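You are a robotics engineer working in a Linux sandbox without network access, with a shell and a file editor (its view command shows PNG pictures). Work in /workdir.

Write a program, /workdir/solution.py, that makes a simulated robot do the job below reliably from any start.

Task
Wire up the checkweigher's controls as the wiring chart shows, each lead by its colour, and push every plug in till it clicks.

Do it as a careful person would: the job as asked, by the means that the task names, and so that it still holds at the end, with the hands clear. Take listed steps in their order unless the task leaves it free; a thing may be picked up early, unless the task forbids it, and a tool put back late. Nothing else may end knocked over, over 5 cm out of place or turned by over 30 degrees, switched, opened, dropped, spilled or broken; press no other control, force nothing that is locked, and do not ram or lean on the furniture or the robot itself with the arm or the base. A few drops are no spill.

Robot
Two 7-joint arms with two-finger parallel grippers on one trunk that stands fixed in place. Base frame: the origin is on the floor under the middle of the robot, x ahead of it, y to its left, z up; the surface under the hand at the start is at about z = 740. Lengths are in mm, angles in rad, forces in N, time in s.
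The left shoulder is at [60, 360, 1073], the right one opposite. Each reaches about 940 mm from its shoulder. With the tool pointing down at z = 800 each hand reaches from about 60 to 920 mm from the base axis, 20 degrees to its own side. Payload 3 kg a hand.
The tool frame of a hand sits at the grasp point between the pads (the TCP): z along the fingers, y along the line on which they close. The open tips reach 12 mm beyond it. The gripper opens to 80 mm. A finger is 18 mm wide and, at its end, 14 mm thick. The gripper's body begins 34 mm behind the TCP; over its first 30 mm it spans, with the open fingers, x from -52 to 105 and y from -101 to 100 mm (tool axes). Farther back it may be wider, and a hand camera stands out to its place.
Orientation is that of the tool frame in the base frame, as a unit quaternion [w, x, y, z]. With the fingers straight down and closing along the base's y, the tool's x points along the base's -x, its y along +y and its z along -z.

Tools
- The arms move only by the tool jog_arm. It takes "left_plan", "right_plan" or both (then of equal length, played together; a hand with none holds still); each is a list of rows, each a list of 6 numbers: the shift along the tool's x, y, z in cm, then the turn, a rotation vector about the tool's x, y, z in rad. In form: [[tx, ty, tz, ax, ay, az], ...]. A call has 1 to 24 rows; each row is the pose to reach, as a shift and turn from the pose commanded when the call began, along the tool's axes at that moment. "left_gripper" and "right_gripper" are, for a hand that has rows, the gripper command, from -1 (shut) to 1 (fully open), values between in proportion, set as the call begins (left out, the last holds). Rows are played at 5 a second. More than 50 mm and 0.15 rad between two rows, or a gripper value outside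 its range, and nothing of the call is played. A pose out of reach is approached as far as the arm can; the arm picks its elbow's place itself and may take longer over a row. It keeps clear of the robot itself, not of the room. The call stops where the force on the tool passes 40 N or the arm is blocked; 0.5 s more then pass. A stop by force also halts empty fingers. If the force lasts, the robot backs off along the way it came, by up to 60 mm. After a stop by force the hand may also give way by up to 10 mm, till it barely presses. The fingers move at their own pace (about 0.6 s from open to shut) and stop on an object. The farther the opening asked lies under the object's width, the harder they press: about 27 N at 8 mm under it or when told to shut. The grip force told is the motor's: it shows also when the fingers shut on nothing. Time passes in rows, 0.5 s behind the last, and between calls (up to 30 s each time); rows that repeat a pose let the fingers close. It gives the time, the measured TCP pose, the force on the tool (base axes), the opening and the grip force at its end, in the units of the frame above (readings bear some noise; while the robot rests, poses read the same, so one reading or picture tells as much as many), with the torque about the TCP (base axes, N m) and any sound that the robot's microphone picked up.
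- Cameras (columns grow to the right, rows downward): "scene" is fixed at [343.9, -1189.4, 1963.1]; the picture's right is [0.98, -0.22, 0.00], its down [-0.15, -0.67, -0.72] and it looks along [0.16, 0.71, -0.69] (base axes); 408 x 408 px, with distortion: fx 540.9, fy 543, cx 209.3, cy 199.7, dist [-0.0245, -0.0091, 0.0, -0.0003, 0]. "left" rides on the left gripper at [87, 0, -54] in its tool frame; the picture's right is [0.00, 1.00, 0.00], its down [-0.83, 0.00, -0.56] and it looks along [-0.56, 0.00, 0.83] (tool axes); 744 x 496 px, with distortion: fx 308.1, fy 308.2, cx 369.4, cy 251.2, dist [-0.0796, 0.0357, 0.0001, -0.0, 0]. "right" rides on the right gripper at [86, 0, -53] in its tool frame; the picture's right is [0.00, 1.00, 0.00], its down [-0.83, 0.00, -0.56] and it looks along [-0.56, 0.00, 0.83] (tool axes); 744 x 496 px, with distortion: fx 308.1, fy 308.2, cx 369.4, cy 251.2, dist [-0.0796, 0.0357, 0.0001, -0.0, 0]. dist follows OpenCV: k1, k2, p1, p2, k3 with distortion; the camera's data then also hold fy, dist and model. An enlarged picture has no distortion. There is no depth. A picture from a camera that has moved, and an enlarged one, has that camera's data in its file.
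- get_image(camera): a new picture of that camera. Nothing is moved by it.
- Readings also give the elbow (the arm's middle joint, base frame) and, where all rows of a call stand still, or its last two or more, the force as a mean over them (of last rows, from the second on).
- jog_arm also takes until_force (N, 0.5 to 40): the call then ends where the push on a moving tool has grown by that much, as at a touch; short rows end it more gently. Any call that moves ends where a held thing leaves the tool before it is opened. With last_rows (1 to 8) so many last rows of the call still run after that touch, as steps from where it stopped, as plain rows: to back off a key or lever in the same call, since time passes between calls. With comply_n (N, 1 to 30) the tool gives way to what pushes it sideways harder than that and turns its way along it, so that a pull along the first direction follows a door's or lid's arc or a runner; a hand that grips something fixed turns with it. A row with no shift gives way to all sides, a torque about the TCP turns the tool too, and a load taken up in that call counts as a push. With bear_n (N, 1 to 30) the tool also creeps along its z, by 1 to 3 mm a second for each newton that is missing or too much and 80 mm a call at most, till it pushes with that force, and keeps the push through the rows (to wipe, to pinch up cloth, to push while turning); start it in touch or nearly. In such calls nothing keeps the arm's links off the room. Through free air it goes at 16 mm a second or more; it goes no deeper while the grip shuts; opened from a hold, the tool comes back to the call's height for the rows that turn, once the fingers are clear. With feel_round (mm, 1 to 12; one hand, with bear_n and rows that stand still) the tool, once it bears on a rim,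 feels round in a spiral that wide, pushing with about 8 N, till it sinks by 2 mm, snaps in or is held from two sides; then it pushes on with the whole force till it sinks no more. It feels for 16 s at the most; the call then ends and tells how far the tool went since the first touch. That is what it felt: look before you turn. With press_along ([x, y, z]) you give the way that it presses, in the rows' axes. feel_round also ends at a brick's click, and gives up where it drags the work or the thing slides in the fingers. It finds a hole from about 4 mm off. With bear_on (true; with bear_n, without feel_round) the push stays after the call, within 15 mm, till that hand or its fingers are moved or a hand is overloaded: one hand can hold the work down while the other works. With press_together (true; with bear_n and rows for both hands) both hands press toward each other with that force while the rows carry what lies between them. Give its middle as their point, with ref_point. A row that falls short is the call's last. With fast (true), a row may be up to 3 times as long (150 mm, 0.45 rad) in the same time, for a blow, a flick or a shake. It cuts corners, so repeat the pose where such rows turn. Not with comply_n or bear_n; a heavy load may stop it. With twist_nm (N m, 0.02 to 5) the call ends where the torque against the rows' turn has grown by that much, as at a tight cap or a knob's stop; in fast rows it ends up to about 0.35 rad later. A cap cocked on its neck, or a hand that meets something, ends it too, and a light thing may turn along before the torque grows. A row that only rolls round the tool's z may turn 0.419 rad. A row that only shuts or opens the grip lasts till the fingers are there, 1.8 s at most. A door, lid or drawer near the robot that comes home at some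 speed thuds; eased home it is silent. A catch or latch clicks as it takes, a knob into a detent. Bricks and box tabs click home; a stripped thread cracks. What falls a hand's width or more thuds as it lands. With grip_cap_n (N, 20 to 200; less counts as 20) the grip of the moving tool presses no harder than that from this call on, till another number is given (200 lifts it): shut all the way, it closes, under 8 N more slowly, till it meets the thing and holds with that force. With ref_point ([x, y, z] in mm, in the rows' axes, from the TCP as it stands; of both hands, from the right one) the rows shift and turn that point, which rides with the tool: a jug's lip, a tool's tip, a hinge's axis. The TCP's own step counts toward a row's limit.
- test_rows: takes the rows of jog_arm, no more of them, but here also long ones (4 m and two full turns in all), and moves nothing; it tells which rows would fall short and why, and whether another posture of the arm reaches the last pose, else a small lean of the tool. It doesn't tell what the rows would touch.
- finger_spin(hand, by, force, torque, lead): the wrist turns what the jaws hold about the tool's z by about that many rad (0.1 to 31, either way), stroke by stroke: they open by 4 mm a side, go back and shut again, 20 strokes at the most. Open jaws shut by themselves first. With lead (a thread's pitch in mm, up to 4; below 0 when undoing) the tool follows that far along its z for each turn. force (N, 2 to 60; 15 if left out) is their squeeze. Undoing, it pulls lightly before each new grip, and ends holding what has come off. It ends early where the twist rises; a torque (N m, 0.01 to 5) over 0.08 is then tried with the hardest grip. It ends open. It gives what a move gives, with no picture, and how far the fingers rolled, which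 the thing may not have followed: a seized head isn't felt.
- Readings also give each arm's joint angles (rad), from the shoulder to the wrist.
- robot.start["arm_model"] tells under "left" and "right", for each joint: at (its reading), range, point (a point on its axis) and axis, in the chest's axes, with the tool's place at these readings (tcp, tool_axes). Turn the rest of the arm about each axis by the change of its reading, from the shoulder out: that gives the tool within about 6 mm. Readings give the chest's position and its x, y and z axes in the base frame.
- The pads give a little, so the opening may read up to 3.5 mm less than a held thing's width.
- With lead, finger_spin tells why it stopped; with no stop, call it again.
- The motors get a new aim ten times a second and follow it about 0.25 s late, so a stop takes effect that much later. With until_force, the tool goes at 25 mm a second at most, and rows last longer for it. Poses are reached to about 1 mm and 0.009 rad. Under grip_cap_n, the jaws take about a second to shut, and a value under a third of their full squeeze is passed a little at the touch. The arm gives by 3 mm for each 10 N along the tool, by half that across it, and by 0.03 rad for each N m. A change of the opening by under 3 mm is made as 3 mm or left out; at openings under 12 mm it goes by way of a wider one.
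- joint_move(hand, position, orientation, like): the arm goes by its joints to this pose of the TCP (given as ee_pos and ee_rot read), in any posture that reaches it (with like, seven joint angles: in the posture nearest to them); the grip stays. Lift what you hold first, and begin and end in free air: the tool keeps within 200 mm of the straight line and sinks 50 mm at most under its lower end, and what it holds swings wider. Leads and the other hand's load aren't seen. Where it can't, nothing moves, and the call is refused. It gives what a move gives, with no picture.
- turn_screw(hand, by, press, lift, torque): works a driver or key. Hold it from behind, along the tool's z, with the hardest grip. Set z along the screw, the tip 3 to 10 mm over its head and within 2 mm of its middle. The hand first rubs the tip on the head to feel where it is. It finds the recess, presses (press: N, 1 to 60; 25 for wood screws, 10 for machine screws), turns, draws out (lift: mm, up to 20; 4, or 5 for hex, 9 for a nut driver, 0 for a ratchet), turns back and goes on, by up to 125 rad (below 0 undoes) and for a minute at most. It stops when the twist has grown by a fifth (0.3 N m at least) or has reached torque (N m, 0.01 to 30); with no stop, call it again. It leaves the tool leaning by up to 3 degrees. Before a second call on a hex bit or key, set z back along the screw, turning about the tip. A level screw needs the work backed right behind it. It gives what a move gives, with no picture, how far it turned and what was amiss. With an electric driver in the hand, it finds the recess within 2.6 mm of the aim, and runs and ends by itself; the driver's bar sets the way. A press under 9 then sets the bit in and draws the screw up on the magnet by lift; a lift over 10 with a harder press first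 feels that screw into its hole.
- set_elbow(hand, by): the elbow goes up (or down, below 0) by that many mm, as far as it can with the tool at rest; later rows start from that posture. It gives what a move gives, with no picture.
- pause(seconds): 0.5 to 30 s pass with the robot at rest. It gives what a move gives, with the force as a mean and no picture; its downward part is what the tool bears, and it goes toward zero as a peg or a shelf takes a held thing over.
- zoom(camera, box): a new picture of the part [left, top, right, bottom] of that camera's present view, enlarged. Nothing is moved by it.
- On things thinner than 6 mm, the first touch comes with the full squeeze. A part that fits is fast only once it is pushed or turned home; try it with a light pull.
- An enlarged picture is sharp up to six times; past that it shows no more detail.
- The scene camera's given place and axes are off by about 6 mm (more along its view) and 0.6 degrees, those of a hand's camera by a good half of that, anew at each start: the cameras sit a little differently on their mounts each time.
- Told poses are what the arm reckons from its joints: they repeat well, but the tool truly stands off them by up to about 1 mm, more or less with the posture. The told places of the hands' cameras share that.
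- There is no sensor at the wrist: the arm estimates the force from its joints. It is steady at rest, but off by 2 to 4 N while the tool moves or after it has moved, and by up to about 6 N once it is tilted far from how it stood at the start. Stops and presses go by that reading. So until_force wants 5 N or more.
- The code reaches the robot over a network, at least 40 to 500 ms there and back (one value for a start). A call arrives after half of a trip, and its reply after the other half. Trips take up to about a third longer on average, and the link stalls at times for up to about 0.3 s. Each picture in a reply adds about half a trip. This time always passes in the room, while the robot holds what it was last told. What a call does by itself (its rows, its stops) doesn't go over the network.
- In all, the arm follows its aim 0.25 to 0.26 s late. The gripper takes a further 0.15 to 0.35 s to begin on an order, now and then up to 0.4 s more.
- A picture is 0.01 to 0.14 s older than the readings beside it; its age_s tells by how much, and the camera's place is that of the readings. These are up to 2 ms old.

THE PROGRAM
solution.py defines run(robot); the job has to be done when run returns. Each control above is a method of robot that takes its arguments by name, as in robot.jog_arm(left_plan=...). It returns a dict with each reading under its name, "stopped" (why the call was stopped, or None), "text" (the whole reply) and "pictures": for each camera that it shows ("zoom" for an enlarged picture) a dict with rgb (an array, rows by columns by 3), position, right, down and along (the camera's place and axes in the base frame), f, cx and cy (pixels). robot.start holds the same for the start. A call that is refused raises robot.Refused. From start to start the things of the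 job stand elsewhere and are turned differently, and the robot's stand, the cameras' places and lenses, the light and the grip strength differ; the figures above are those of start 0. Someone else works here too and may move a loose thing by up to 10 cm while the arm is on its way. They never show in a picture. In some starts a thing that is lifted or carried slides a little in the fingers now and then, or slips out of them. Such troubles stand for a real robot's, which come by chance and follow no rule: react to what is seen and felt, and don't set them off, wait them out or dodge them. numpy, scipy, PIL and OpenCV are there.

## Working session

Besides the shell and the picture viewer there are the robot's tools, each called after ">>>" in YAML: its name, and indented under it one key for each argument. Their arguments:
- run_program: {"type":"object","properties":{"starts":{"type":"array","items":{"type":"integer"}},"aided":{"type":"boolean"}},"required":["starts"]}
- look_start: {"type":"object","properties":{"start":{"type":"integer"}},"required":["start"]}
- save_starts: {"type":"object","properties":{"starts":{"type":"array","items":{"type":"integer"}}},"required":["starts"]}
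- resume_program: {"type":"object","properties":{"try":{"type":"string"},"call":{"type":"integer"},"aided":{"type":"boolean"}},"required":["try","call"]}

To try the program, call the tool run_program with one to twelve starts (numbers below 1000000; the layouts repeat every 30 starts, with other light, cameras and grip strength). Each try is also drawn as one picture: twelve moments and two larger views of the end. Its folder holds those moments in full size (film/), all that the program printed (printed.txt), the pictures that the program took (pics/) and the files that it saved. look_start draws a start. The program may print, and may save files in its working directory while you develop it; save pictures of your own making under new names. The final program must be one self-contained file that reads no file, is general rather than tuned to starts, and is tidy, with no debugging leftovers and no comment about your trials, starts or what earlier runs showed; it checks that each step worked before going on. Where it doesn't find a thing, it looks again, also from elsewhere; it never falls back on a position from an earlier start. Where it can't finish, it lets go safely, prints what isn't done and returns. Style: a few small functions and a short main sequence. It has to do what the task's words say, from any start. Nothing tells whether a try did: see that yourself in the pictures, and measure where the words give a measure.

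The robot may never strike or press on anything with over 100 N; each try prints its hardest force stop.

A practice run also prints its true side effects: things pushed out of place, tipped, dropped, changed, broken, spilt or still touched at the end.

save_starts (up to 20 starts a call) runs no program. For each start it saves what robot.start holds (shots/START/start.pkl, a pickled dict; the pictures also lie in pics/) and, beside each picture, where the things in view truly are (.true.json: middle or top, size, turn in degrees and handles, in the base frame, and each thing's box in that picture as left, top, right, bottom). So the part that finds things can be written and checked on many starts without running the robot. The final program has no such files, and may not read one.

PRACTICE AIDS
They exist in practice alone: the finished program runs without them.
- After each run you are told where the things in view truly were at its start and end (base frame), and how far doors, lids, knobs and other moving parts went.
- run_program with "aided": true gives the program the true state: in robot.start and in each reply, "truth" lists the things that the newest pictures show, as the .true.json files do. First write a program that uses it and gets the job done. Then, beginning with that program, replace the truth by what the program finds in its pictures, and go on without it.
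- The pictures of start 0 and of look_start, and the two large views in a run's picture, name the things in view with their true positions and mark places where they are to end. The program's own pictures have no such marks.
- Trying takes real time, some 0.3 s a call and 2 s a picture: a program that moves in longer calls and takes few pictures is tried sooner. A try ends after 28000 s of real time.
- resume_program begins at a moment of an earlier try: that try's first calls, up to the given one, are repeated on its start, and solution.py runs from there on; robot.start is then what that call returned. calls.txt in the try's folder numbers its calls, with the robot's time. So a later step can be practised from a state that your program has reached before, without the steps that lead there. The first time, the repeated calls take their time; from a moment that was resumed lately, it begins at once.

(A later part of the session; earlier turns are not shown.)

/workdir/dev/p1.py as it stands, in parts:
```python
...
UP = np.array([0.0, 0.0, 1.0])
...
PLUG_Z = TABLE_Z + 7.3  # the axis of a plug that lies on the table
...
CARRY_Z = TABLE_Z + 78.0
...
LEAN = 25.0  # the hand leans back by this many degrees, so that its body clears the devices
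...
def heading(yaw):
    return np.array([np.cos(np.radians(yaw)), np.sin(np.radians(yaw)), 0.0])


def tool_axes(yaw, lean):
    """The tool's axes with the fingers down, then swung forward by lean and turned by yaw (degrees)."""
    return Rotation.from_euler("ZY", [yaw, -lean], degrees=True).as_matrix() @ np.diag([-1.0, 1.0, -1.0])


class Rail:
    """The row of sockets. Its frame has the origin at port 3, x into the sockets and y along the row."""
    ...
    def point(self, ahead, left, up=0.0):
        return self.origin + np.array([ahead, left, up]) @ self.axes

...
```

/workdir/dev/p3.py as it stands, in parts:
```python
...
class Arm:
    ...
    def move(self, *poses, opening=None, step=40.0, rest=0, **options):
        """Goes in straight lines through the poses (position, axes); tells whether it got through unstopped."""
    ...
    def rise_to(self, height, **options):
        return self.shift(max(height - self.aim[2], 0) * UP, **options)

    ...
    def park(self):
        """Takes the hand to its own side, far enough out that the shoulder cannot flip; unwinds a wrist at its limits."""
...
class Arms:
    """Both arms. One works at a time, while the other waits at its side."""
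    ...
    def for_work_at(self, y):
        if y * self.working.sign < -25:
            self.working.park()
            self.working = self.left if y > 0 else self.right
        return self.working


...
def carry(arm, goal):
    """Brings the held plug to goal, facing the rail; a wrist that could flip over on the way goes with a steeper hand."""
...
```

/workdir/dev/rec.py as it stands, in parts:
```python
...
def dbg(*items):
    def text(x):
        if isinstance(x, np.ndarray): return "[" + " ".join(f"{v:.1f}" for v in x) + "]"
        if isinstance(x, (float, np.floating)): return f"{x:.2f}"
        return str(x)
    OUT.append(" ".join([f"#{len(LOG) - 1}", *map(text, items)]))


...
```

View /workdir/v/a.png

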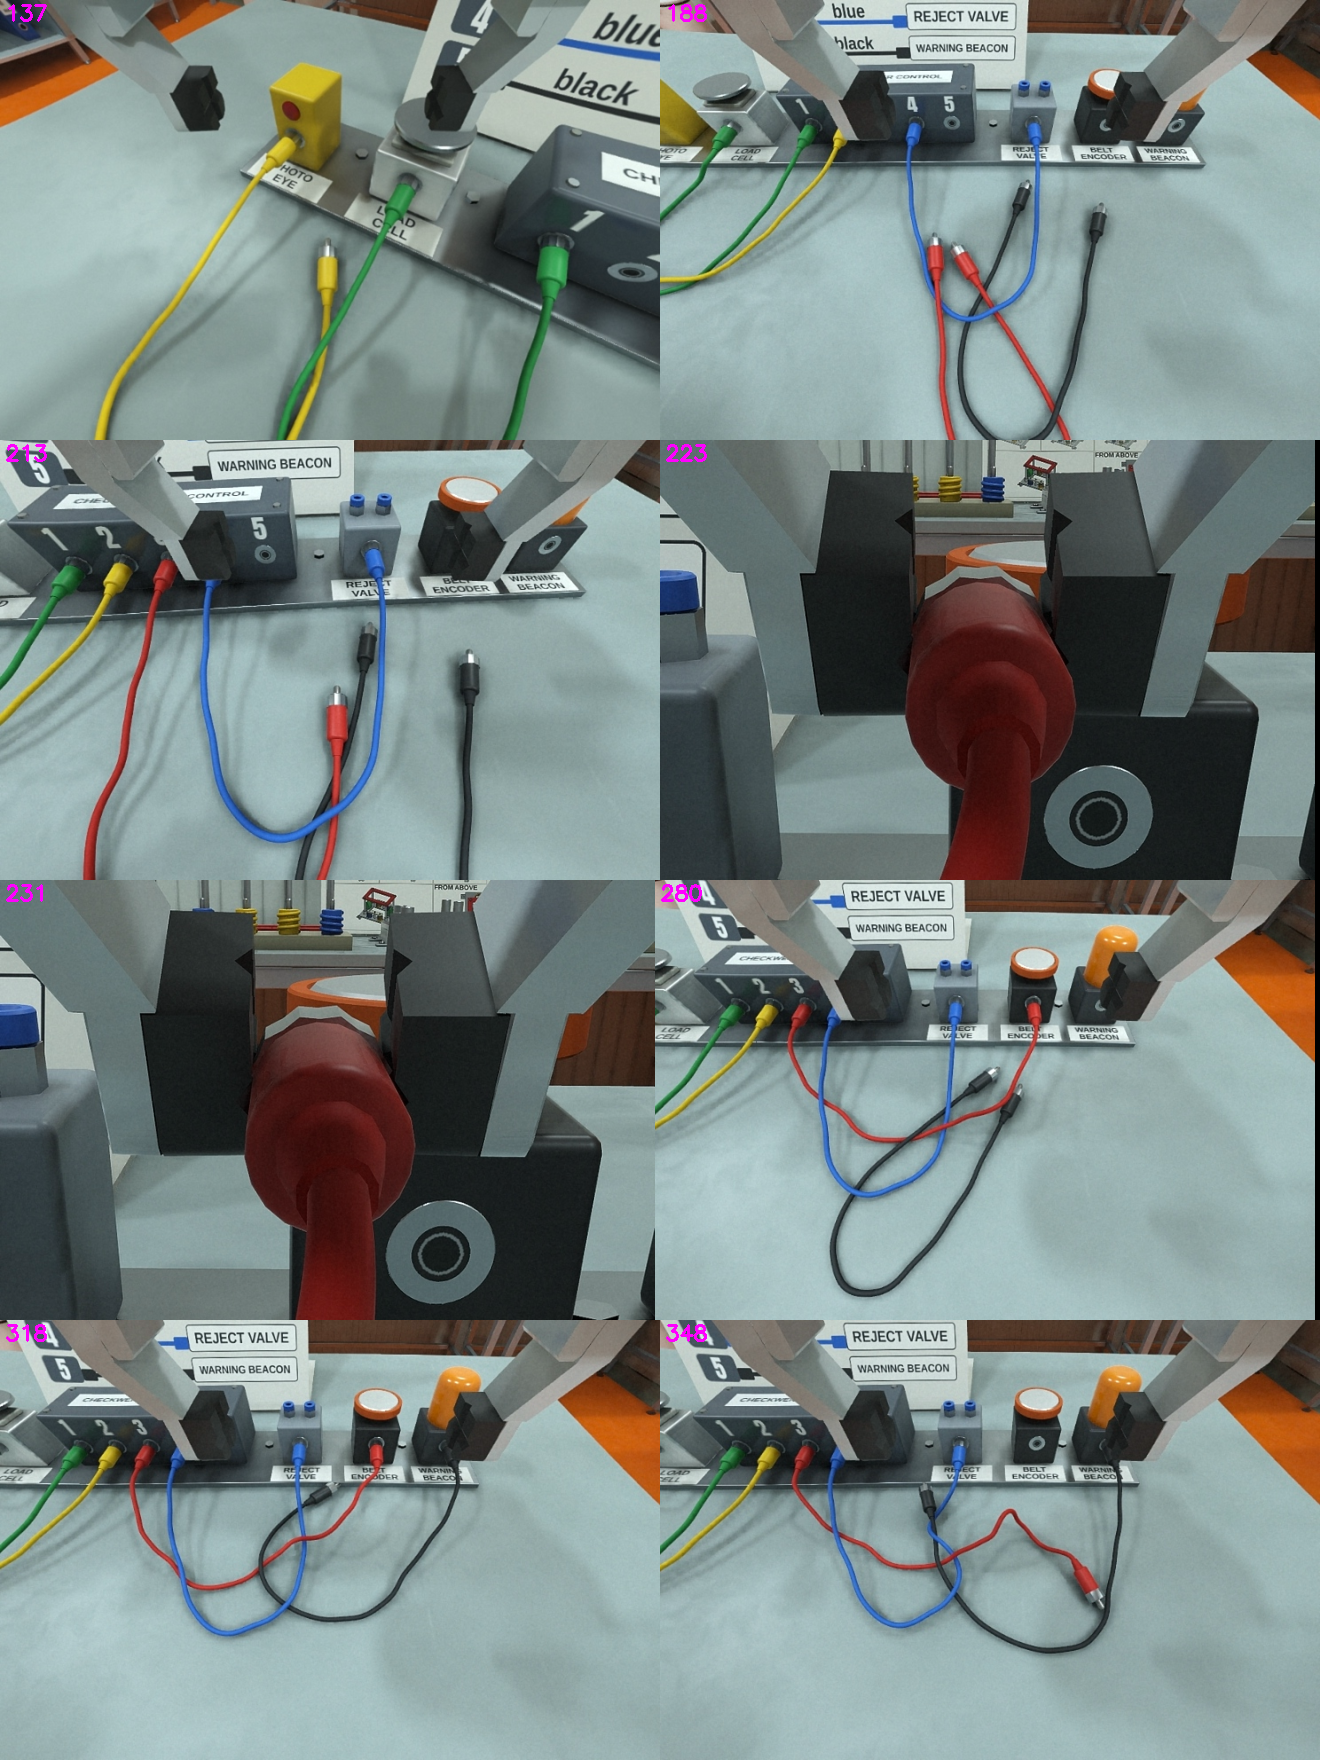

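```bash
cd /workdir && cat > dev/st.py <<'EOF'
# statistics of picks: python3 dev/st.py RUN...
import sys,glob,re,numpy as np
P=[]
for R in sys.argv[1:]:
  for d in sorted(glob.glob(f'/workdir/runs/{int(R):03d}_*')):
    try: T=open(d+'/dbg.txt').read().splitlines()
    except FileNotFoundError: continue
    cur=None; count={}
    for t in T:
        w=t.split(); k=w[1]
        v=[float(x) for x in re.findall(r'-?\d+\.?\d*',t.split(' ',1)[1])]
        if k in('red','blue','green','yellow','black'):
            s=' '.join(w[2:-1]); count[s]=count.get(s,0)+1
            cur=dict(run=d.split('/')[-1],n=w[0],colour=k,socket=s,nth=count[s],snap=False,pop=False); P.append(cur)
        elif cur is None: continue
        elif k=='close': cur.update(ahead=v[0],left=v[1],yaw=v[2])
        elif k=='entry': cur.update(ea=v[0],el=v[1],c0=v[2],c1=v[3])
        elif k=='grasp': cur.update(width=v[3],dz=v[2])
        elif k=='held': cur.setdefault('held',v)
        elif k=='push' and 'snap' in t: cur['snap']=True
        elif 'pop' in t: cur['pop']=True
        elif k=='check': cur=None
P=[p for p in P if 'ea' in p]
F=[p for p in P if p['nth']==1]
def show(name,L): print(f"{name:34s} n={len(L):4d} ok={np.mean([p['snap'] for p in L]) if L else 0:.3f} fails={sum(not p['snap'] for p in L)} pops={sum(p['pop'] for p in L)}")
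show('all first tries',F)
show('clear (c0<25)',[p for p in F if p['c0']<25])
show('direct, covered',[p for p in F if p['c0']>=25 and abs(p['ea'])<=12 and abs(p['el'])<=3])
show('from ahead, in line',[p for p in F if p['c0']>=25 and p['ea']>12 and abs(p['el'])<=8])
show('from ahead, side<=30',[p for p in F if p['c0']>=25 and p['ea']>=40 and 8<abs(p['el'])<=30])
show('from ahead, side>30',[p for p in F if p['c0']>=25 and p['ea']>=40 and abs(p['el'])>30])
show('from behind in line',[p for p in F if p['c0']>=25 and p['ea']<-12 and abs(p['el'])<=8])
show('step over',[p for p in F if p['c0']>=25 and p['ea']<40 and abs(p['el'])>8])
show('later tries',[p for p in P if p['nth']>1])
for c in 'blue green yellow red black'.split():
    L=[p for p in F if p['colour']==c]; show(c,L); show('   cluttered',[p for p in L if p['c0']>=25])
for p in F:
    if not p['snap']: print({k:v for k,v in p.items() if k not in('nth','snap','socket')})
EOF
ls runs | cut -c1-3 | uniq -c | tail -9 | tr '\n' ' '; python3 dev/st.py 21 22 23 24 25 27 | cut -c1-250
```

```text
      1 019      12 020      12 021       1 022      12 023      12 024      12 025      10 026      12 027 all first tries                    n= 596 ok=0.914 fails=51 pops=3
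clear (c0<25)                      n= 408 ok=0.988 fails=5 pops=0
direct, covered                    n=  38 ok=0.974 fails=1 pops=0
from ahead, in line                n=  20 ok=0.800 fails=4 pops=0
from ahead, side<=30               n=  17 ok=0.765 fails=4 pops=0
from ahead, side>30                n=   7 ok=0.143 fails=6 pops=3
from behind in line                n=  88 ok=0.761 fails=21 pops=0
step over                          n=  18 ok=0.444 fails=10 pops=0
later tries                        n= 147 ok=0.333 fails=98 pops=2
blue                               n= 120 ok=0.992 fails=1 pops=0
   cluttered                       n=   4 ok=1.000 fails=0 pops=0
green                              n= 119 ok=0.933 fails=8 pops=0
   cluttered                       n=  18 ok=0.611 fails=7 pops=0
yellow                             n= 119 ok=0.924 fails=9 pops=0
   cluttered                       n=  46 ok=0.826 fails=8 pops=0
red                                n= 119 ok=0.815 fails=22 pops=3
   cluttered                       n=  74 ok=0.716 fails=21 pops=3
black                              n= 119 ok=0.908 fails=11 pops=0
   cluttered                       n=  46 ok=0.783 fails=10 pops=0
{'run': '021_start37', 'n': '#133', 'colour': 'yellow', 'pop': False, 'ahead': -77.8, 'left': 191.6, 'yaw': 11.15, 'ea': 0.0, 'el': 23.0, 'c0': 144.65, 'c1': 21.47, 'width': 22.6, 'dz': 14.2}
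{'run': '021_start41', 'n': '#196', 'colour': 'black', 'pop': False, 'ahead': -86.6, 'left': -167.7, 'yaw': -11.76, 'ea': 0.0, 'el': 19.0, 'c0': 159.04, 'c1': 10.86, 'width': 13.4, 'dz': 3.1, 'held': [0.4, -1.1, -3.4, 0.55, 0.51, 13.4]}
{'run': '021_start44', 'n': '#200', 'colour': 'black', 'pop': False, 'ahead': -159.6, 'left': -158.9, 'yaw': 14.75, 'ea': -50.0, 'el': -6.0, 'c0': 420.45, 'c1': 21.15, 'width': 4.8, 'dz': 2.5}
{'run': '021_start45', 'n': '#153', 'colour': 'red', 'pop': False, 'ahead': -148.7, 'left': -72.5, 'yaw': -24.16, 'ea': 19.0, 'el': -2.0, 'c0': 168.56, 'c1': 22.7, 'width': 13.4, 'dz': 0.1, 'held': [-7.1, 0.6, 0.1, 0.83, 0.47, 13.4]}
{'run': '021_start46', 'n': '#173', 'colour': 'red', 'pop': False, 'ahead': -141.9, 'left': -142.6, 'yaw': -20.21, 'ea': -26.0, 'el': 6.0, 'c0': 153.13, 'c1': 15.22, 'width': 13.2, 'dz': -0.3, 'held': [7.2, 0.8, 0.6, 0.75, 0.55, 13.2]}
{'run': '021_start47', 'n': '#89', 'colour': 'green', 'pop': False, 'ahead': -133.6, 'left': -78.9, 'yaw': -46.58, 'ea': 40.0, 'el': -35.0, 'c0': 170.46, 'c1': 22.26, 'width': 0.0, 'dz': 0.9}
{'run': '021_start49', 'n': '#130', 'colour': 'yellow', 'pop': False, 'ahead': -100.0, 'left': 197.5, 'yaw': -19.51, 'ea': -26.0, 'el': 5.0, 'c0': 137.03, 'c1': 22.58, 'width': 13.3, 'dz': 0.0}
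{'run': '021_start66', 'n': '#155', 'colour': 'red', 'pop': False, 'ahead': -81.4, 'left': -34.8, 'yaw': 25.45, 'ea': 0.0, 'el': 22.0, 'c0': 163.26, 'c1': 19.6, 'width': 22.8, 'dz': 13.4}
{'run': '021_start66', 'n': '#214', 'colour': 'black', 'pop': False, 'ahead': -152.7, 'left': -171.9, 'yaw': 5.22, 'ea': -49.0, 'el': -4.0, 'c0': 416.09, 'c1': 24.85, 'width': 13.1, 'dz': 3.7, 'held': [-0.1, 1.4, -3.4, 0.71, 0.45, 13.1]}
{'run': '021_start73', 'n': '#173', 'colour': 'red', 'pop': False, 'ahead': -59.7, 'left': -195.1, 'yaw': -15.33, 'ea': 0.0, 'el': -15.0, 'c0': 166.03, 'c1': 14.28, 'width': 22.7, 'dz': 12.0}
{'run': '021_start75', 'n': '#153', 'colour': 'red', 'pop': False, 'ahead': -153.6, 'left': -73.6, 'yaw': -25.06, 'ea': 21.0, 'el': -1.0, 'c0': 216.11, 'c1': 23.93, 'width': 13.5, 'dz': 0.1, 'held': [-6.7, -0.6, -0.4, 0.58, 0.42, 13.5]}
{'run': '023_start62', 'n': '#89', 'colour': 'green', 'pop': False, 'ahead': -97.3, 'left': -83.7, 'yaw': -37.68, 'ea': -17.0, 'el': 0.0, 'c0': 204.57, 'c1': 25.26, 'width': 13.3, 'dz': 6.8, 'held': [0.6, -1.5, -5.0, -5.56, 0.43, 13.3]}
{'run': '023_start62', 'n': '#149', 'colour': 'yellow', 'pop': False, 'ahead': -97.8, 'left': 189.6, 'yaw': -19.79, 'ea': 0.0, 'el': 26.0, 'c0': 147.01, 'c1': 21.87, 'width': 13.6, 'dz': 3.3, 'held': [0.7, -1.5, -3.3, -0.18, 0.52, 13.6]}
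{'run': '023_start63', 'n': '#99', 'colour': 'green', 'pop': False, 'ahead': -111.3, 'left': -82.1, 'yaw': -40.15, 'ea': -19.0, 'el': -3.0, 'c0': 182.15, 'c1': 22.89, 'width': 12.9, 'dz': 6.1, 'held': [-0.6, -1.0, -4.9, -5.1, 0.47, 12.9]}
{'run': '023_start64', 'n': '#153', 'colour': 'red', 'pop': False, 'ahead': -126.2, 'left': -52.2, 'yaw': 21.24, 'ea': 40.0, 'el': 23.0, 'c0': 136.03, 'c1': 16.29, 'width': 0.0, 'dz': -0.2}
{'run': '023_start67', 'n': '#130', 'colour': 'yellow', 'pop': False, 'ahead': -85.7, 'left': 197.2, 'yaw': 17.04, 'ea': 0.0, 'el': 19.0, 'c0': 136.51, 'c1': 16.63, 'width': 23.4, 'dz': 13.4}
{'run': '023_start68', 'n': '#173', 'colour': 'red', 'pop': False, 'ahead': -132.6, 'left': -142.7, 'yaw': -10.84, 'ea': -26.0, 'el': 8.0, 'c0': 154.36, 'c1': 30.26, 'width': 13.3, 'dz': 0.8, 'held': [0.4, 0.5, 2.5, -6.2, 0.49, 13.3]}
{'run': '023_start69', 'n': '#153', 'colour': 'red', 'pop': False, 'ahead': -121.3, 'left': -182.2, 'yaw': -25.63, 'ea': 40.0, 'el': -6.0, 'c0': 169.02, 'c1': 14.63, 'width': 13.3, 'dz': 0.2, 'held': [-7.5, 0.9, -1.3, 2.45, 0.53, 13.3]}
{'run': '024_start105', 'n': '#153', 'colour': 'red', 'pop': False, 'ahead': -153.4, 'left': -73.0, 'yaw': -23.91, 'ea': 22.0, 'el': 0.0, 'c0': 239.41, 'c1': 23.68, 'width': 13.7, 'dz': 0.1, 'held': [-7.5, 0.9, 0.1, 1.32, 0.48, 13.7]}
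{'run': '024_start105', 'n': '#214', 'colour': 'black', 'pop': False, 'ahead': -179.7, 'left': -172.8, 'yaw': 7.19, 'ea': -26.0, 'el': 0.0, 'c0': 284.1, 'c1': 24.59, 'width': 13.2, 'dz': 3.1, 'held': [1.8, -0.0, -3.7, 0.16, 0.55, 13.2]}
{'run': '024_start106', 'n': '#56', 'colour': 'blue', 'pop': False, 'ahead': -95.9, 'left': 2.6, 'yaw': 18.57, 'ea': 0.0, 'el': 0.0, 'c0': 0.0, 'c1': 0.0, 'width': 13.3, 'dz': 0.2, 'held': [2.3, -2.4, -4.2, -0.67, 0.45, 13.3]}
{'run': '024_start106', 'n': '#210', 'colour': 'green', 'pop': False, 'ahead': -146.7, 'left': 79.0, 'yaw': -9.5, 'ea': 0.0, 'el': 0.0, 'c0': -0.0, 'c1': -0.0, 'width': 13.5, 'dz': 0.5, 'held': [2.0, -2.3, -4.0, -0.82, 0.45, 13.5]}
{'run': '024_start106', 'n': '#370', 'colour': 'yellow', 'pop': False, 'ahead': -121.6, 'left': 283.5, 'yaw': -2.49, 'ea': 0.0, 'el': 0.0, 'c0': -0.0, 'c1': -0.0, 'width': 13.3, 'dz': 0.4, 'held': [1.7, -2.4, -4.1, -0.96, 0.51, 13.3]}
{'run': '024_start106', 'n': '#530', 'colour': 'red', 'pop': False, 'ahead': -146.6, 'left': -77.4, 'yaw': -9.3, 'ea': 0.0, 'el': 0.0, 'c0': 0.0, 'c1': 0.0, 'width': 13.5, 'dz': -0.5, 'held': [3.0, -2.2, -3.5, -0.45, 0.51, 13.5]}
{'run': '024_start74', 'n': '#173', 'colour': 'red', 'pop': False, 'ahead': -180.2, 'left': -128.3, 'yaw': -45.69, 'ea': 40.0, 'el': 32.0, 'c0': 239.55, 'c1': 23.28, 'width': 23.4, 'dz': 11.3}
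{'run': '024_start76', 'n': '#89', 'colour': 'green', 'pop': False, 'ahead': -114.6, 'left': 172.6, 'yaw': 19.51, 'ea': -22.0, 'el': -2.0, 'c0': 349.08, 'c1': 24.6, 'width': 23.2, 'dz': 5.5}
{'run': '024_start76', 'n': '#140', 'colour': 'yellow', 'pop': False, 'ahead': -88.6, 'left': 196.4, 'yaw': -11.65, 'ea': -30.0, 'el': 8.0, 'c0': 136.33, 'c1': 22.45, 'width': 13.3, 'dz': -0.4}
{'run': '024_start77', 'n': '#97', 'colour': 'green', 'pop': False, 'ahead': -116.7, 'left': -80.1, 'yaw': -38.49, 'ea': 40.0, 'el': -42.0, 'c0': 205.14, 'c1': 24.79, 'width': 0.0, 'dz': -0.1}
{'run': '024_start79', 'n': '#89', 'colour': 'green', 'pop': False, 'ahead': -99.7, 'left': 173.4, 'yaw': 14.11, 'ea': -22.0, 'el': -2.0, 'c0': 139.09, 'c1': 22.48, 'width': 22.7, 'dz': 5.2}
{'run': '024_start94', 'n': '#157', 'colour': 'red', 'pop': False, 'ahead': -129.3, 'left': -52.8, 'yaw': 19.72, 'ea': 40.0, 'el': 24.0, 'c0': 131.13, 'c1': 15.88, 'width': 0.0, 'dz': 0.6}
{'run': '024_start94', 'n': '#190', 'colour': 'red', 'pop': False, 'ahead': -117.2, 'left': -147.8, 'yaw': -11.07, 'ea': -26.0, 'el': 8.0, 'c0': 146.67, 'c1': 6.72, 'width': 13.2, 'dz': 0.0, 'held': [6.8, -0.3, -0.3, 0.82, 0.43, 13.2]}
{'run': '025_start106', 'n': '#100', 'colour': 'green', 'pop': False, 'ahead': -109.2, 'left': 179.3, 'yaw': 13.29, 'ea': -34.0, 'el': -4.0, 'c0': 432.45, 'c1': 24.21, 'width': 23.1, 'dz': 7.3}
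{'run': '025_start106', 'n': '#175', 'colour': 'red', 'pop': False, 'ahead': -144.8, 'left': -47.6, 'yaw': 0.77, 'ea': -42.0, 'el': 8.0, 'c0': 155.69, 'c1': 24.44, 'width': 13.3, 'dz': 4.0, 'held': [-1.0, -2.0, -3.7, 1.22, 0.49, 13.3]}
{'run': '025_start107', 'n': '#206', 'colour': 'black', 'pop': False, 'ahead': -214.2, 'left': -308.0, 'yaw': -23.96, 'ea': 0.0, 'el': 0.0, 'c0': -0.0, 'c1': -0.0, 'width': 13.6, 'dz': 1.1, 'held': [1.6, 0.2, -3.6, 4.52, 0.52, 13.2]}
{'run': '025_start136', 'n': '#135', 'colour': 'yellow', 'pop': False, 'ahead': -130.9, 'left': 178.0, 'yaw': -21.67, 'ea': -50.0, 'el': 7.0, 'c0': 141.4, 'c1': 24.26, 'width': 3.5, 'dz': 3.5}
{'run': '025_start34', 'n': '#159', 'colour': 'red', 'pop': False, 'ahead': -128.9, 'left': -58.1, 'yaw': 16.64, 'ea': 40.0, 'el': -29.0, 'c0': 152.3, 'c1': 22.94, 'width': 13.3, 'dz': -0.4, 'held': [-7.7, -0.5, 0.4, -1.09, 0.43, 13.3]}
{'run': '025_start66', 'n': '#166', 'colour': 'red', 'pop': False, 'ahead': -89.7, 'left': -31.4, 'yaw': 26.81, 'ea': 0.0, 'el': 20.0, 'c0': 167.65, 'c1': 17.72, 'width': 23.0, 'dz': 13.5}
{'run': '025_start96', 'n': '#166', 'colour': 'red', 'pop': False, 'ahead': -86.3, 'left': -33.7, 'yaw': 24.42, 'ea': 0.0, 'el': 21.0, 'c0': 161.82, 'c1': 19.12, 'width': 22.4, 'dz': 13.1}
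{'run': '027_start26', 'n': '#223', 'colour': 'black', 'pop': False, 'ahead': -94.6, 'left': -281.8, 'yaw': -67.8, 'ea': 0.0, 'el': -11.0, 'c0': 143.84, 'c1': 7.41, 'width': 39.4, 'dz': 12.9}
{'run': '027_start29', 'n': '#159', 'colour': 'red', 'pop': True, 'ahead': -147.6, 'left': -193.2, 'yaw': -5.58, 'ea': 40.0, 'el': 51.0, 'c0': 310.95, 'c1': 2.36, 'width': 0.0, 'dz': 0.0}
{'run': '027_start51', 'n': '#135', 'colour': 'yellow', 'pop': False, 'ahead': -146.0, 'left': 175.8, 'yaw': -30.41, 'ea': -48.0, 'el': 0.0, 'c0': 159.31, 'c1': 23.26, 'width': 4.2, 'dz': 3.6}
{'run': '027_start51', 'n': '#171', 'colour': 'red', 'pop': False, 'ahead': -111.4, 'left': -174.0, 'yaw': 34.86, 'ea': -46.0, 'el': 0.0, 'c0': 192.61, 'c1': 24.76, 'width': 13.4, 'dz': 3.5, 'held': [0.1, -0.3, -3.7, -2.29, 0.51, 13.2]}
{'run': '027_start51', 'n': '#268', 'colour': 'black', 'pop': False, 'ahead': -158.7, 'left': -151.6, 'yaw': 28.47, 'ea': -36.0, 'el': 0.0, 'c0': 484.87, 'c1': 23.63, 'width': 4.8, 'dz': 0.2}
{'run': '027_start55', 'n': '#202', 'colour': 'black', 'pop': False, 'ahead': -189.6, 'left': -162.2, 'yaw': -19.9, 'ea': -42.0, 'el': 0.0, 'c0': 279.86, 'c1': 23.2, 'width': 0.0, 'dz': 8.9}
{'run': '027_start56', 'n': '#231', 'colour': 'black', 'pop': False, 'ahead': -92.5, 'left': -280.4, 'yaw': -66.35, 'ea': -43.0, 'el': -8.0, 'c0': 146.23, 'c1': 23.94, 'width': 0.0, 'dz': 3.2}
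{'run': '027_start58', 'n': '#135', 'colour': 'yellow', 'pop': False, 'ahead': -79.7, 'left': 208.4, 'yaw': 28.82, 'ea': 8.0, 'el': 3.0, 'c0': 84.48, 'c1': 22.9, 'width': 23.0, 'dz': 13.3}
{'run': '027_start58', 'n': '#211', 'colour': 'red', 'pop': False, 'ahead': -149.1, 'left': -136.8, 'yaw': -4.56, 'ea': 40.0, 'el': 11.0, 'c0': 162.41, 'c1': 25.25, 'width': 13.5, 'dz': -0.8, 'held': [-4.2, -0.3, -0.9, 3.74, 0.36, 13.5]}
{'run': '027_start58', 'n': '#282', 'colour': 'black', 'pop': False, 'ahead': -122.5, 'left': -240.1, 'yaw': -26.0, 'ea': -49.0, 'el': 0.0, 'c0': 208.42, 'c1': 21.61, 'width': 4.3, 'dz': 0.7}
{'run': '027_start58', 'n': '#319', 'colour': 'black', 'pop': False, 'ahead': -51.2, 'left': -204.1, 'yaw': -50.3, 'ea': 0.0, 'el': -85.0, 'c0': 238.09, 'c1': 15.42, 'width': 39.7, 'dz': 12.5}
{'run': '027_start59', 'n': '#159', 'colour': 'red', 'pop': True, 'ahead': -147.4, 'left': -192.6, 'yaw': -6.18, 'ea': 40.0, 'el': 51.0, 'c0': 315.56, 'c1': 0.65, 'width': 0.0, 'dz': -0.2}
{'run': '027_start89', 'n': '#159', 'colour': 'red', 'pop': True, 'ahead': -147.9, 'left': -192.8, 'yaw': -7.02, 'ea': 40.0, 'el': 51.0, 'c0': 311.38, 'c1': 24.42, 'width': 0.0, 'dz': 0.1}
```

>>> save_starts:
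  starts: [20,21,22,23,24,25,26,27,28,29]

```text
shots/20: start.pkl, pics/000_scene.true.json, pics/000_right.true.json, pics/000_left.true.json
shots/21: start.pkl, pics/000_scene.true.json, pics/000_right.true.json, pics/000_left.true.json
shots/22: start.pkl, pics/000_scene.true.json, pics/000_right.true.json, pics/000_left.true.json
shots/23: start.pkl, pics/000_scene.true.json, pics/000_right.true.json, pics/000_left.true.json
shots/24: start.pkl, pics/000_scene.true.json, pics/000_right.true.json, pics/000_left.true.json
shots/25: start.pkl, pics/000_scene.true.json, pics/000_right.true.json, pics/000_left.true.json
shots/26: start.pkl, pics/000_scene.true.json, pics/000_right.true.json, pics/000_left.true.json
shots/27: start.pkl, pics/000_scene.true.json, pics/000_right.true.json, pics/000_left.true.json
shots/28: start.pkl, pics/000_scene.true.json, pics/000_right.true.json, pics/000_left.true.json
shots/29: start.pkl, pics/000_scene.true.json, pics/000_right.true.json, pics/000_left.true.json
```

```bash
cd /workdir && cp dev/p3.py dev/p3_v7.py && cp dev/p2.py dev/p2_v7.py && cp dev/p1.py dev/p1_v7.py && cat > dev/exp_reach.py <<'EOF'


def run(robot):
    arms = Arms(robot)
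    print({k: [np.round(j["range"], 2).tolist() for j in v["joints"]] if "joints" in v else v for k, v in robot.start["arm_model"].items() if k == "left"})
    rail = Rail(660, 0, 0)
    for sign in (1, -1):
        arm = arms.for_work_at(100 * sign)
        arm.rail = rail
        for x in (440, 405, 370):
            for y in (0, 130, 280):
                for yaw in (-40, 0, 40):
                    c = np.array([x, y * sign, PLUG_Z])
                    a = arm.move((c + 15 * heading(yaw) + 130 * UP, tool_axes(yaw, 0)), opening=80, rest=1)
                    b = arm.move((c + 93 * UP, tool_axes(yaw, LEAN)), (c + 35 * UP, tool_axes(yaw, LEAN)), step=25, rest=1)
                    j, e = np.round(arm.joints, 1).tolist(), np.linalg.norm(arm.position - c - 35 * UP)
                    arm.rise_to(CARRY_Z + 20)
                    d = carry(arm, rail.point(-80, y * sign, 66))
                    print(arm.side, x, y * sign, yaw, a, b, d, round(e, 1), j, np.round(arm.joints, 1).tolist())
                    if not (a and b and d):
                        arm.park()
        for x in (360, 320):
            for y in (0, 130, 280):
                for yaw in (-85, 0, 85):
                    c = np.array([x, y * sign, PLUG_Z])
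                    a = arm.move((c + 130 * UP + [100, 0, 0], tool_axes(0, 0)), (c + 100 * UP, tool_axes(yaw, 0)), (c + 35 * UP, tool_axes(yaw, 0)), rest=1)
                    print("vertical", arm.side, x, y * sign, yaw, a, np.round(arm.joints, 1).tolist())
                    arm.rise_to(CARRY_Z + 50)
                    if not a:
                        arm.park()
EOF
cat dev/p1.py dev/p2.py dev/p3.py | grep -v '^\s*dbg(' > solution.py && cat dev/exp_reach.py >> solution.py
```

```text
(no output)
```

>>> run_program:
  starts: [21]
  aided: true

```text
start 21: the program ran to its end; ended at 756 s after 320 calls; force stops 0; side effects: none; picture: runs/029_start21/film.png
truly, at the start (base frame, mm): green lead middle [379.0, 149.0, 743.0]; green plug middle [510.0, 153.0, 747.0], turned -107.0 degrees; green plug middle [486.0, 73.0, 747.0], turned -107.0 degrees; yellow lead middle [376.0, 307.0, 743.0]; yellow plug middle [498.0, 355.0, 747.0], turned -87.0 degrees; yellow plug middle [502.0, 272.0, 747.0], turned -87.0 degrees; red lead middle [418.0, -113.0, 743.0]; red plug middle [504.0, -23.0, 747.0], turned -55.0 degrees; red plug middle [553.0, -91.0, 747.0], turned -55.0 degrees; blue lead middle [454.0, 38.0, 744.0]; blue plug middle [569.0, 93.0, 747.0], turned -81.0 degrees; blue plug middle [581.0, 10.0, 747.0], turned -81.0 degrees; black lead middle [381.0, -213.0, 743.0]; black plug middle [492.0, -142.0, 747.0], turned -76.0 degrees; black plug middle [512.0, -223.0, 747.0], turned -76.0 degrees; wiring chart middle [871.0, 2.0, 873.0], turned -89.0 degrees
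truly, at the end (base frame, mm): green lead middle [379.0, 149.0, 743.0]; green plug middle [510.0, 153.0, 747.0], turned -107.0 degrees; green plug middle [486.0, 73.0, 747.0], turned -107.0 degrees; yellow lead middle [376.0, 307.0, 743.0]; yellow plug middle [498.0, 355.0, 747.0], turned -87.0 degrees; yellow plug middle [502.0, 272.0, 747.0], turned -87.0 degrees; red lead middle [418.0, -113.0, 743.0]; red plug middle [504.0, -23.0, 747.0], turned -55.0 degrees; red plug middle [553.0, -91.0, 747.0], turned -55.0 degrees; blue lead middle [454.0, 38.0, 744.0]; blue plug middle [569.0, 93.0, 747.0], turned -81.0 degrees; blue plug middle [581.0, 10.0, 747.0], turned -81.0 degrees; black lead middle [381.0, -213.0, 743.0]; black plug middle [492.0, -142.0, 747.0], turned -76.0 degrees; black plug middle [512.0, -223.0, 747.0], turned -76.0 degrees
ht 405 -280 0 True False True 65.1 [0.6, 0.1, -0.6, 2.7, -2.0, -0.0, 2.1] [0.2, 0.4, -0.2, 2.4, -1.4, -0.1, 1.4]
right 405 -280 40 True True True 1.1 [-0.0, 0.3, 0.3, 2.6, 2.5, 0.2, -2.9] [0.5, 0.3, -0.3, 2.6, 0.0, -0.2, 0.2]
right 370 0 -40 True True True 1.0 [1.9, 0.7, -0.8, 2.4, 0.2, 0.4, 1.7] [1.2, 0.6, -0.5, 2.1, -0.1, 0.2, 0.8]
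right 370 0 0 True True True 1.7 [1.7, 0.6, -0.8, 2.5, -0.7, -0.1, 1.7] [1.0, 0.5, -0.4, 2.1, -0.4, 0.2, 1.1]
right 370 0 40 True True True 1.5 [1.4, 0.6, -0.7, 2.6, -0.6, -0.4, 0.8] [1.1, 0.6, -0.5, 2.1, -0.3, 0.2, 1.0]
right 370 -130 -40 True True True 1.3 [-1.2, -0.6, 2.2, 2.7, 0.5, 0.1, 1.3] [-2.1, -0.5, 2.6, 2.4, 0.1, -0.0, 0.5]
right 370 -130 0 True True True 0.7 [-1.4, -0.7, 2.1, 2.8, -0.6, -0.4, 1.5] [-2.3, -0.4, 2.7, 2.4, -0.6, -0.0, 1.0]
right 370 -130 40 True True True 1.6 [-1.0, 0.9, 1.1, 2.7, -2.3, 0.7, 1.4] [-0.8, 0.9, 1.2, 2.2, -1.8, 0.9, 1.6]
right 370 -280 -40 True False True 67.1 [-2.7, 0.1, 2.9, 2.9, -1.3, 0.3, 2.1] [-2.7, -0.4, 2.7, 2.4, -1.0, -0.1, 1.1]
right 370 -280 0 True True True 0.9 [-1.1, -0.9, 2.1, 2.8, 2.4, 0.5, -1.2] [-1.6, -0.9, 2.0, 2.4, 1.7, 0.5, -1.0]
right 370 -280 40 True True True 0.3 [-1.4, -0.6, 1.9, 2.9, 2.3, 0.7, -2.2] [-1.7, -0.7, 2.1, 2.4, 1.7, 0.4, -1.0]
vertical right 360 0 -85 True [-1.0, -1.0, 2.0, 2.4, 1.4, 0.9, 1.5]
vertical right 360 0 0 True [-1.1, -0.8, 2.2, 2.4, 1.2, 0.7, 0.1]
vertical right 360 0 85 True [-1.4, -0.6, 2.4, 2.4, 1.0, 0.5, -1.3]
vertical right 360 -130 -85 True [-1.0, -0.8, 2.0, 2.6, 1.5, 0.8, 1.2]
vertical right 360 -130 0 True [-1.3, -0.6, 2.2, 2.6, 1.2, 0.5, -0.2]
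vertical right 360 -130 85 True [-1.6, -0.4, 2.5, 2.7, 0.9, 0.3, -1.5]
vertical right 360 -280 -85 True [-2.2, -0.2, 2.7, 2.9, 0.9, 0.1, 1.1]
vertical right 360 -280 0 True [-2.1, -0.2, 2.7, 2.9, 1.0, 0.1, -0.5]
vertical right 360 -280 85 True [-1.7, -0.3, 2.3, 2.8, 1.3, 0.3, -2.1]
vertical right 320 0 -85 True [-0.8, -1.1, 1.9, 2.4, 1.5, 1.0, 1.5]
vertical right 320 0 0 True [-0.9, -0.9, 2.0, 2.4, 1.3, 0.8, 0.1]
vertical right 320 0 85 True [-1.1, -0.6, 2.2, 2.5, 1.1, 0.5, -1.3]
vertical right 320 -130 -85 True [-0.8, -0.9, 1.9, 2.7, 1.6, 0.8, 1.2]
vertical right 320 -130 0 True [-1.0, -0.6, 2.0, 2.7, 1.4, 0.6, -0.2]
vertical right 320 -130 85 True [-1.4, -0.4, 2.4, 2.8, 1.1, 0.3, -1.6]
vertical right 320 -280 -85 True [-1.1, -0.6, 1.9, 2.9, 1.6, 0.6, 0.7]
vertical right 320 -280 0 True [-1.6, -0.3, 2.3, 2.9, 1.4, 0.2, -0.7]
vertical right 320 -280 85 True [-1.6, -0.3, 2.3, 2.9, 1.4, 0.2, -2.2]
```

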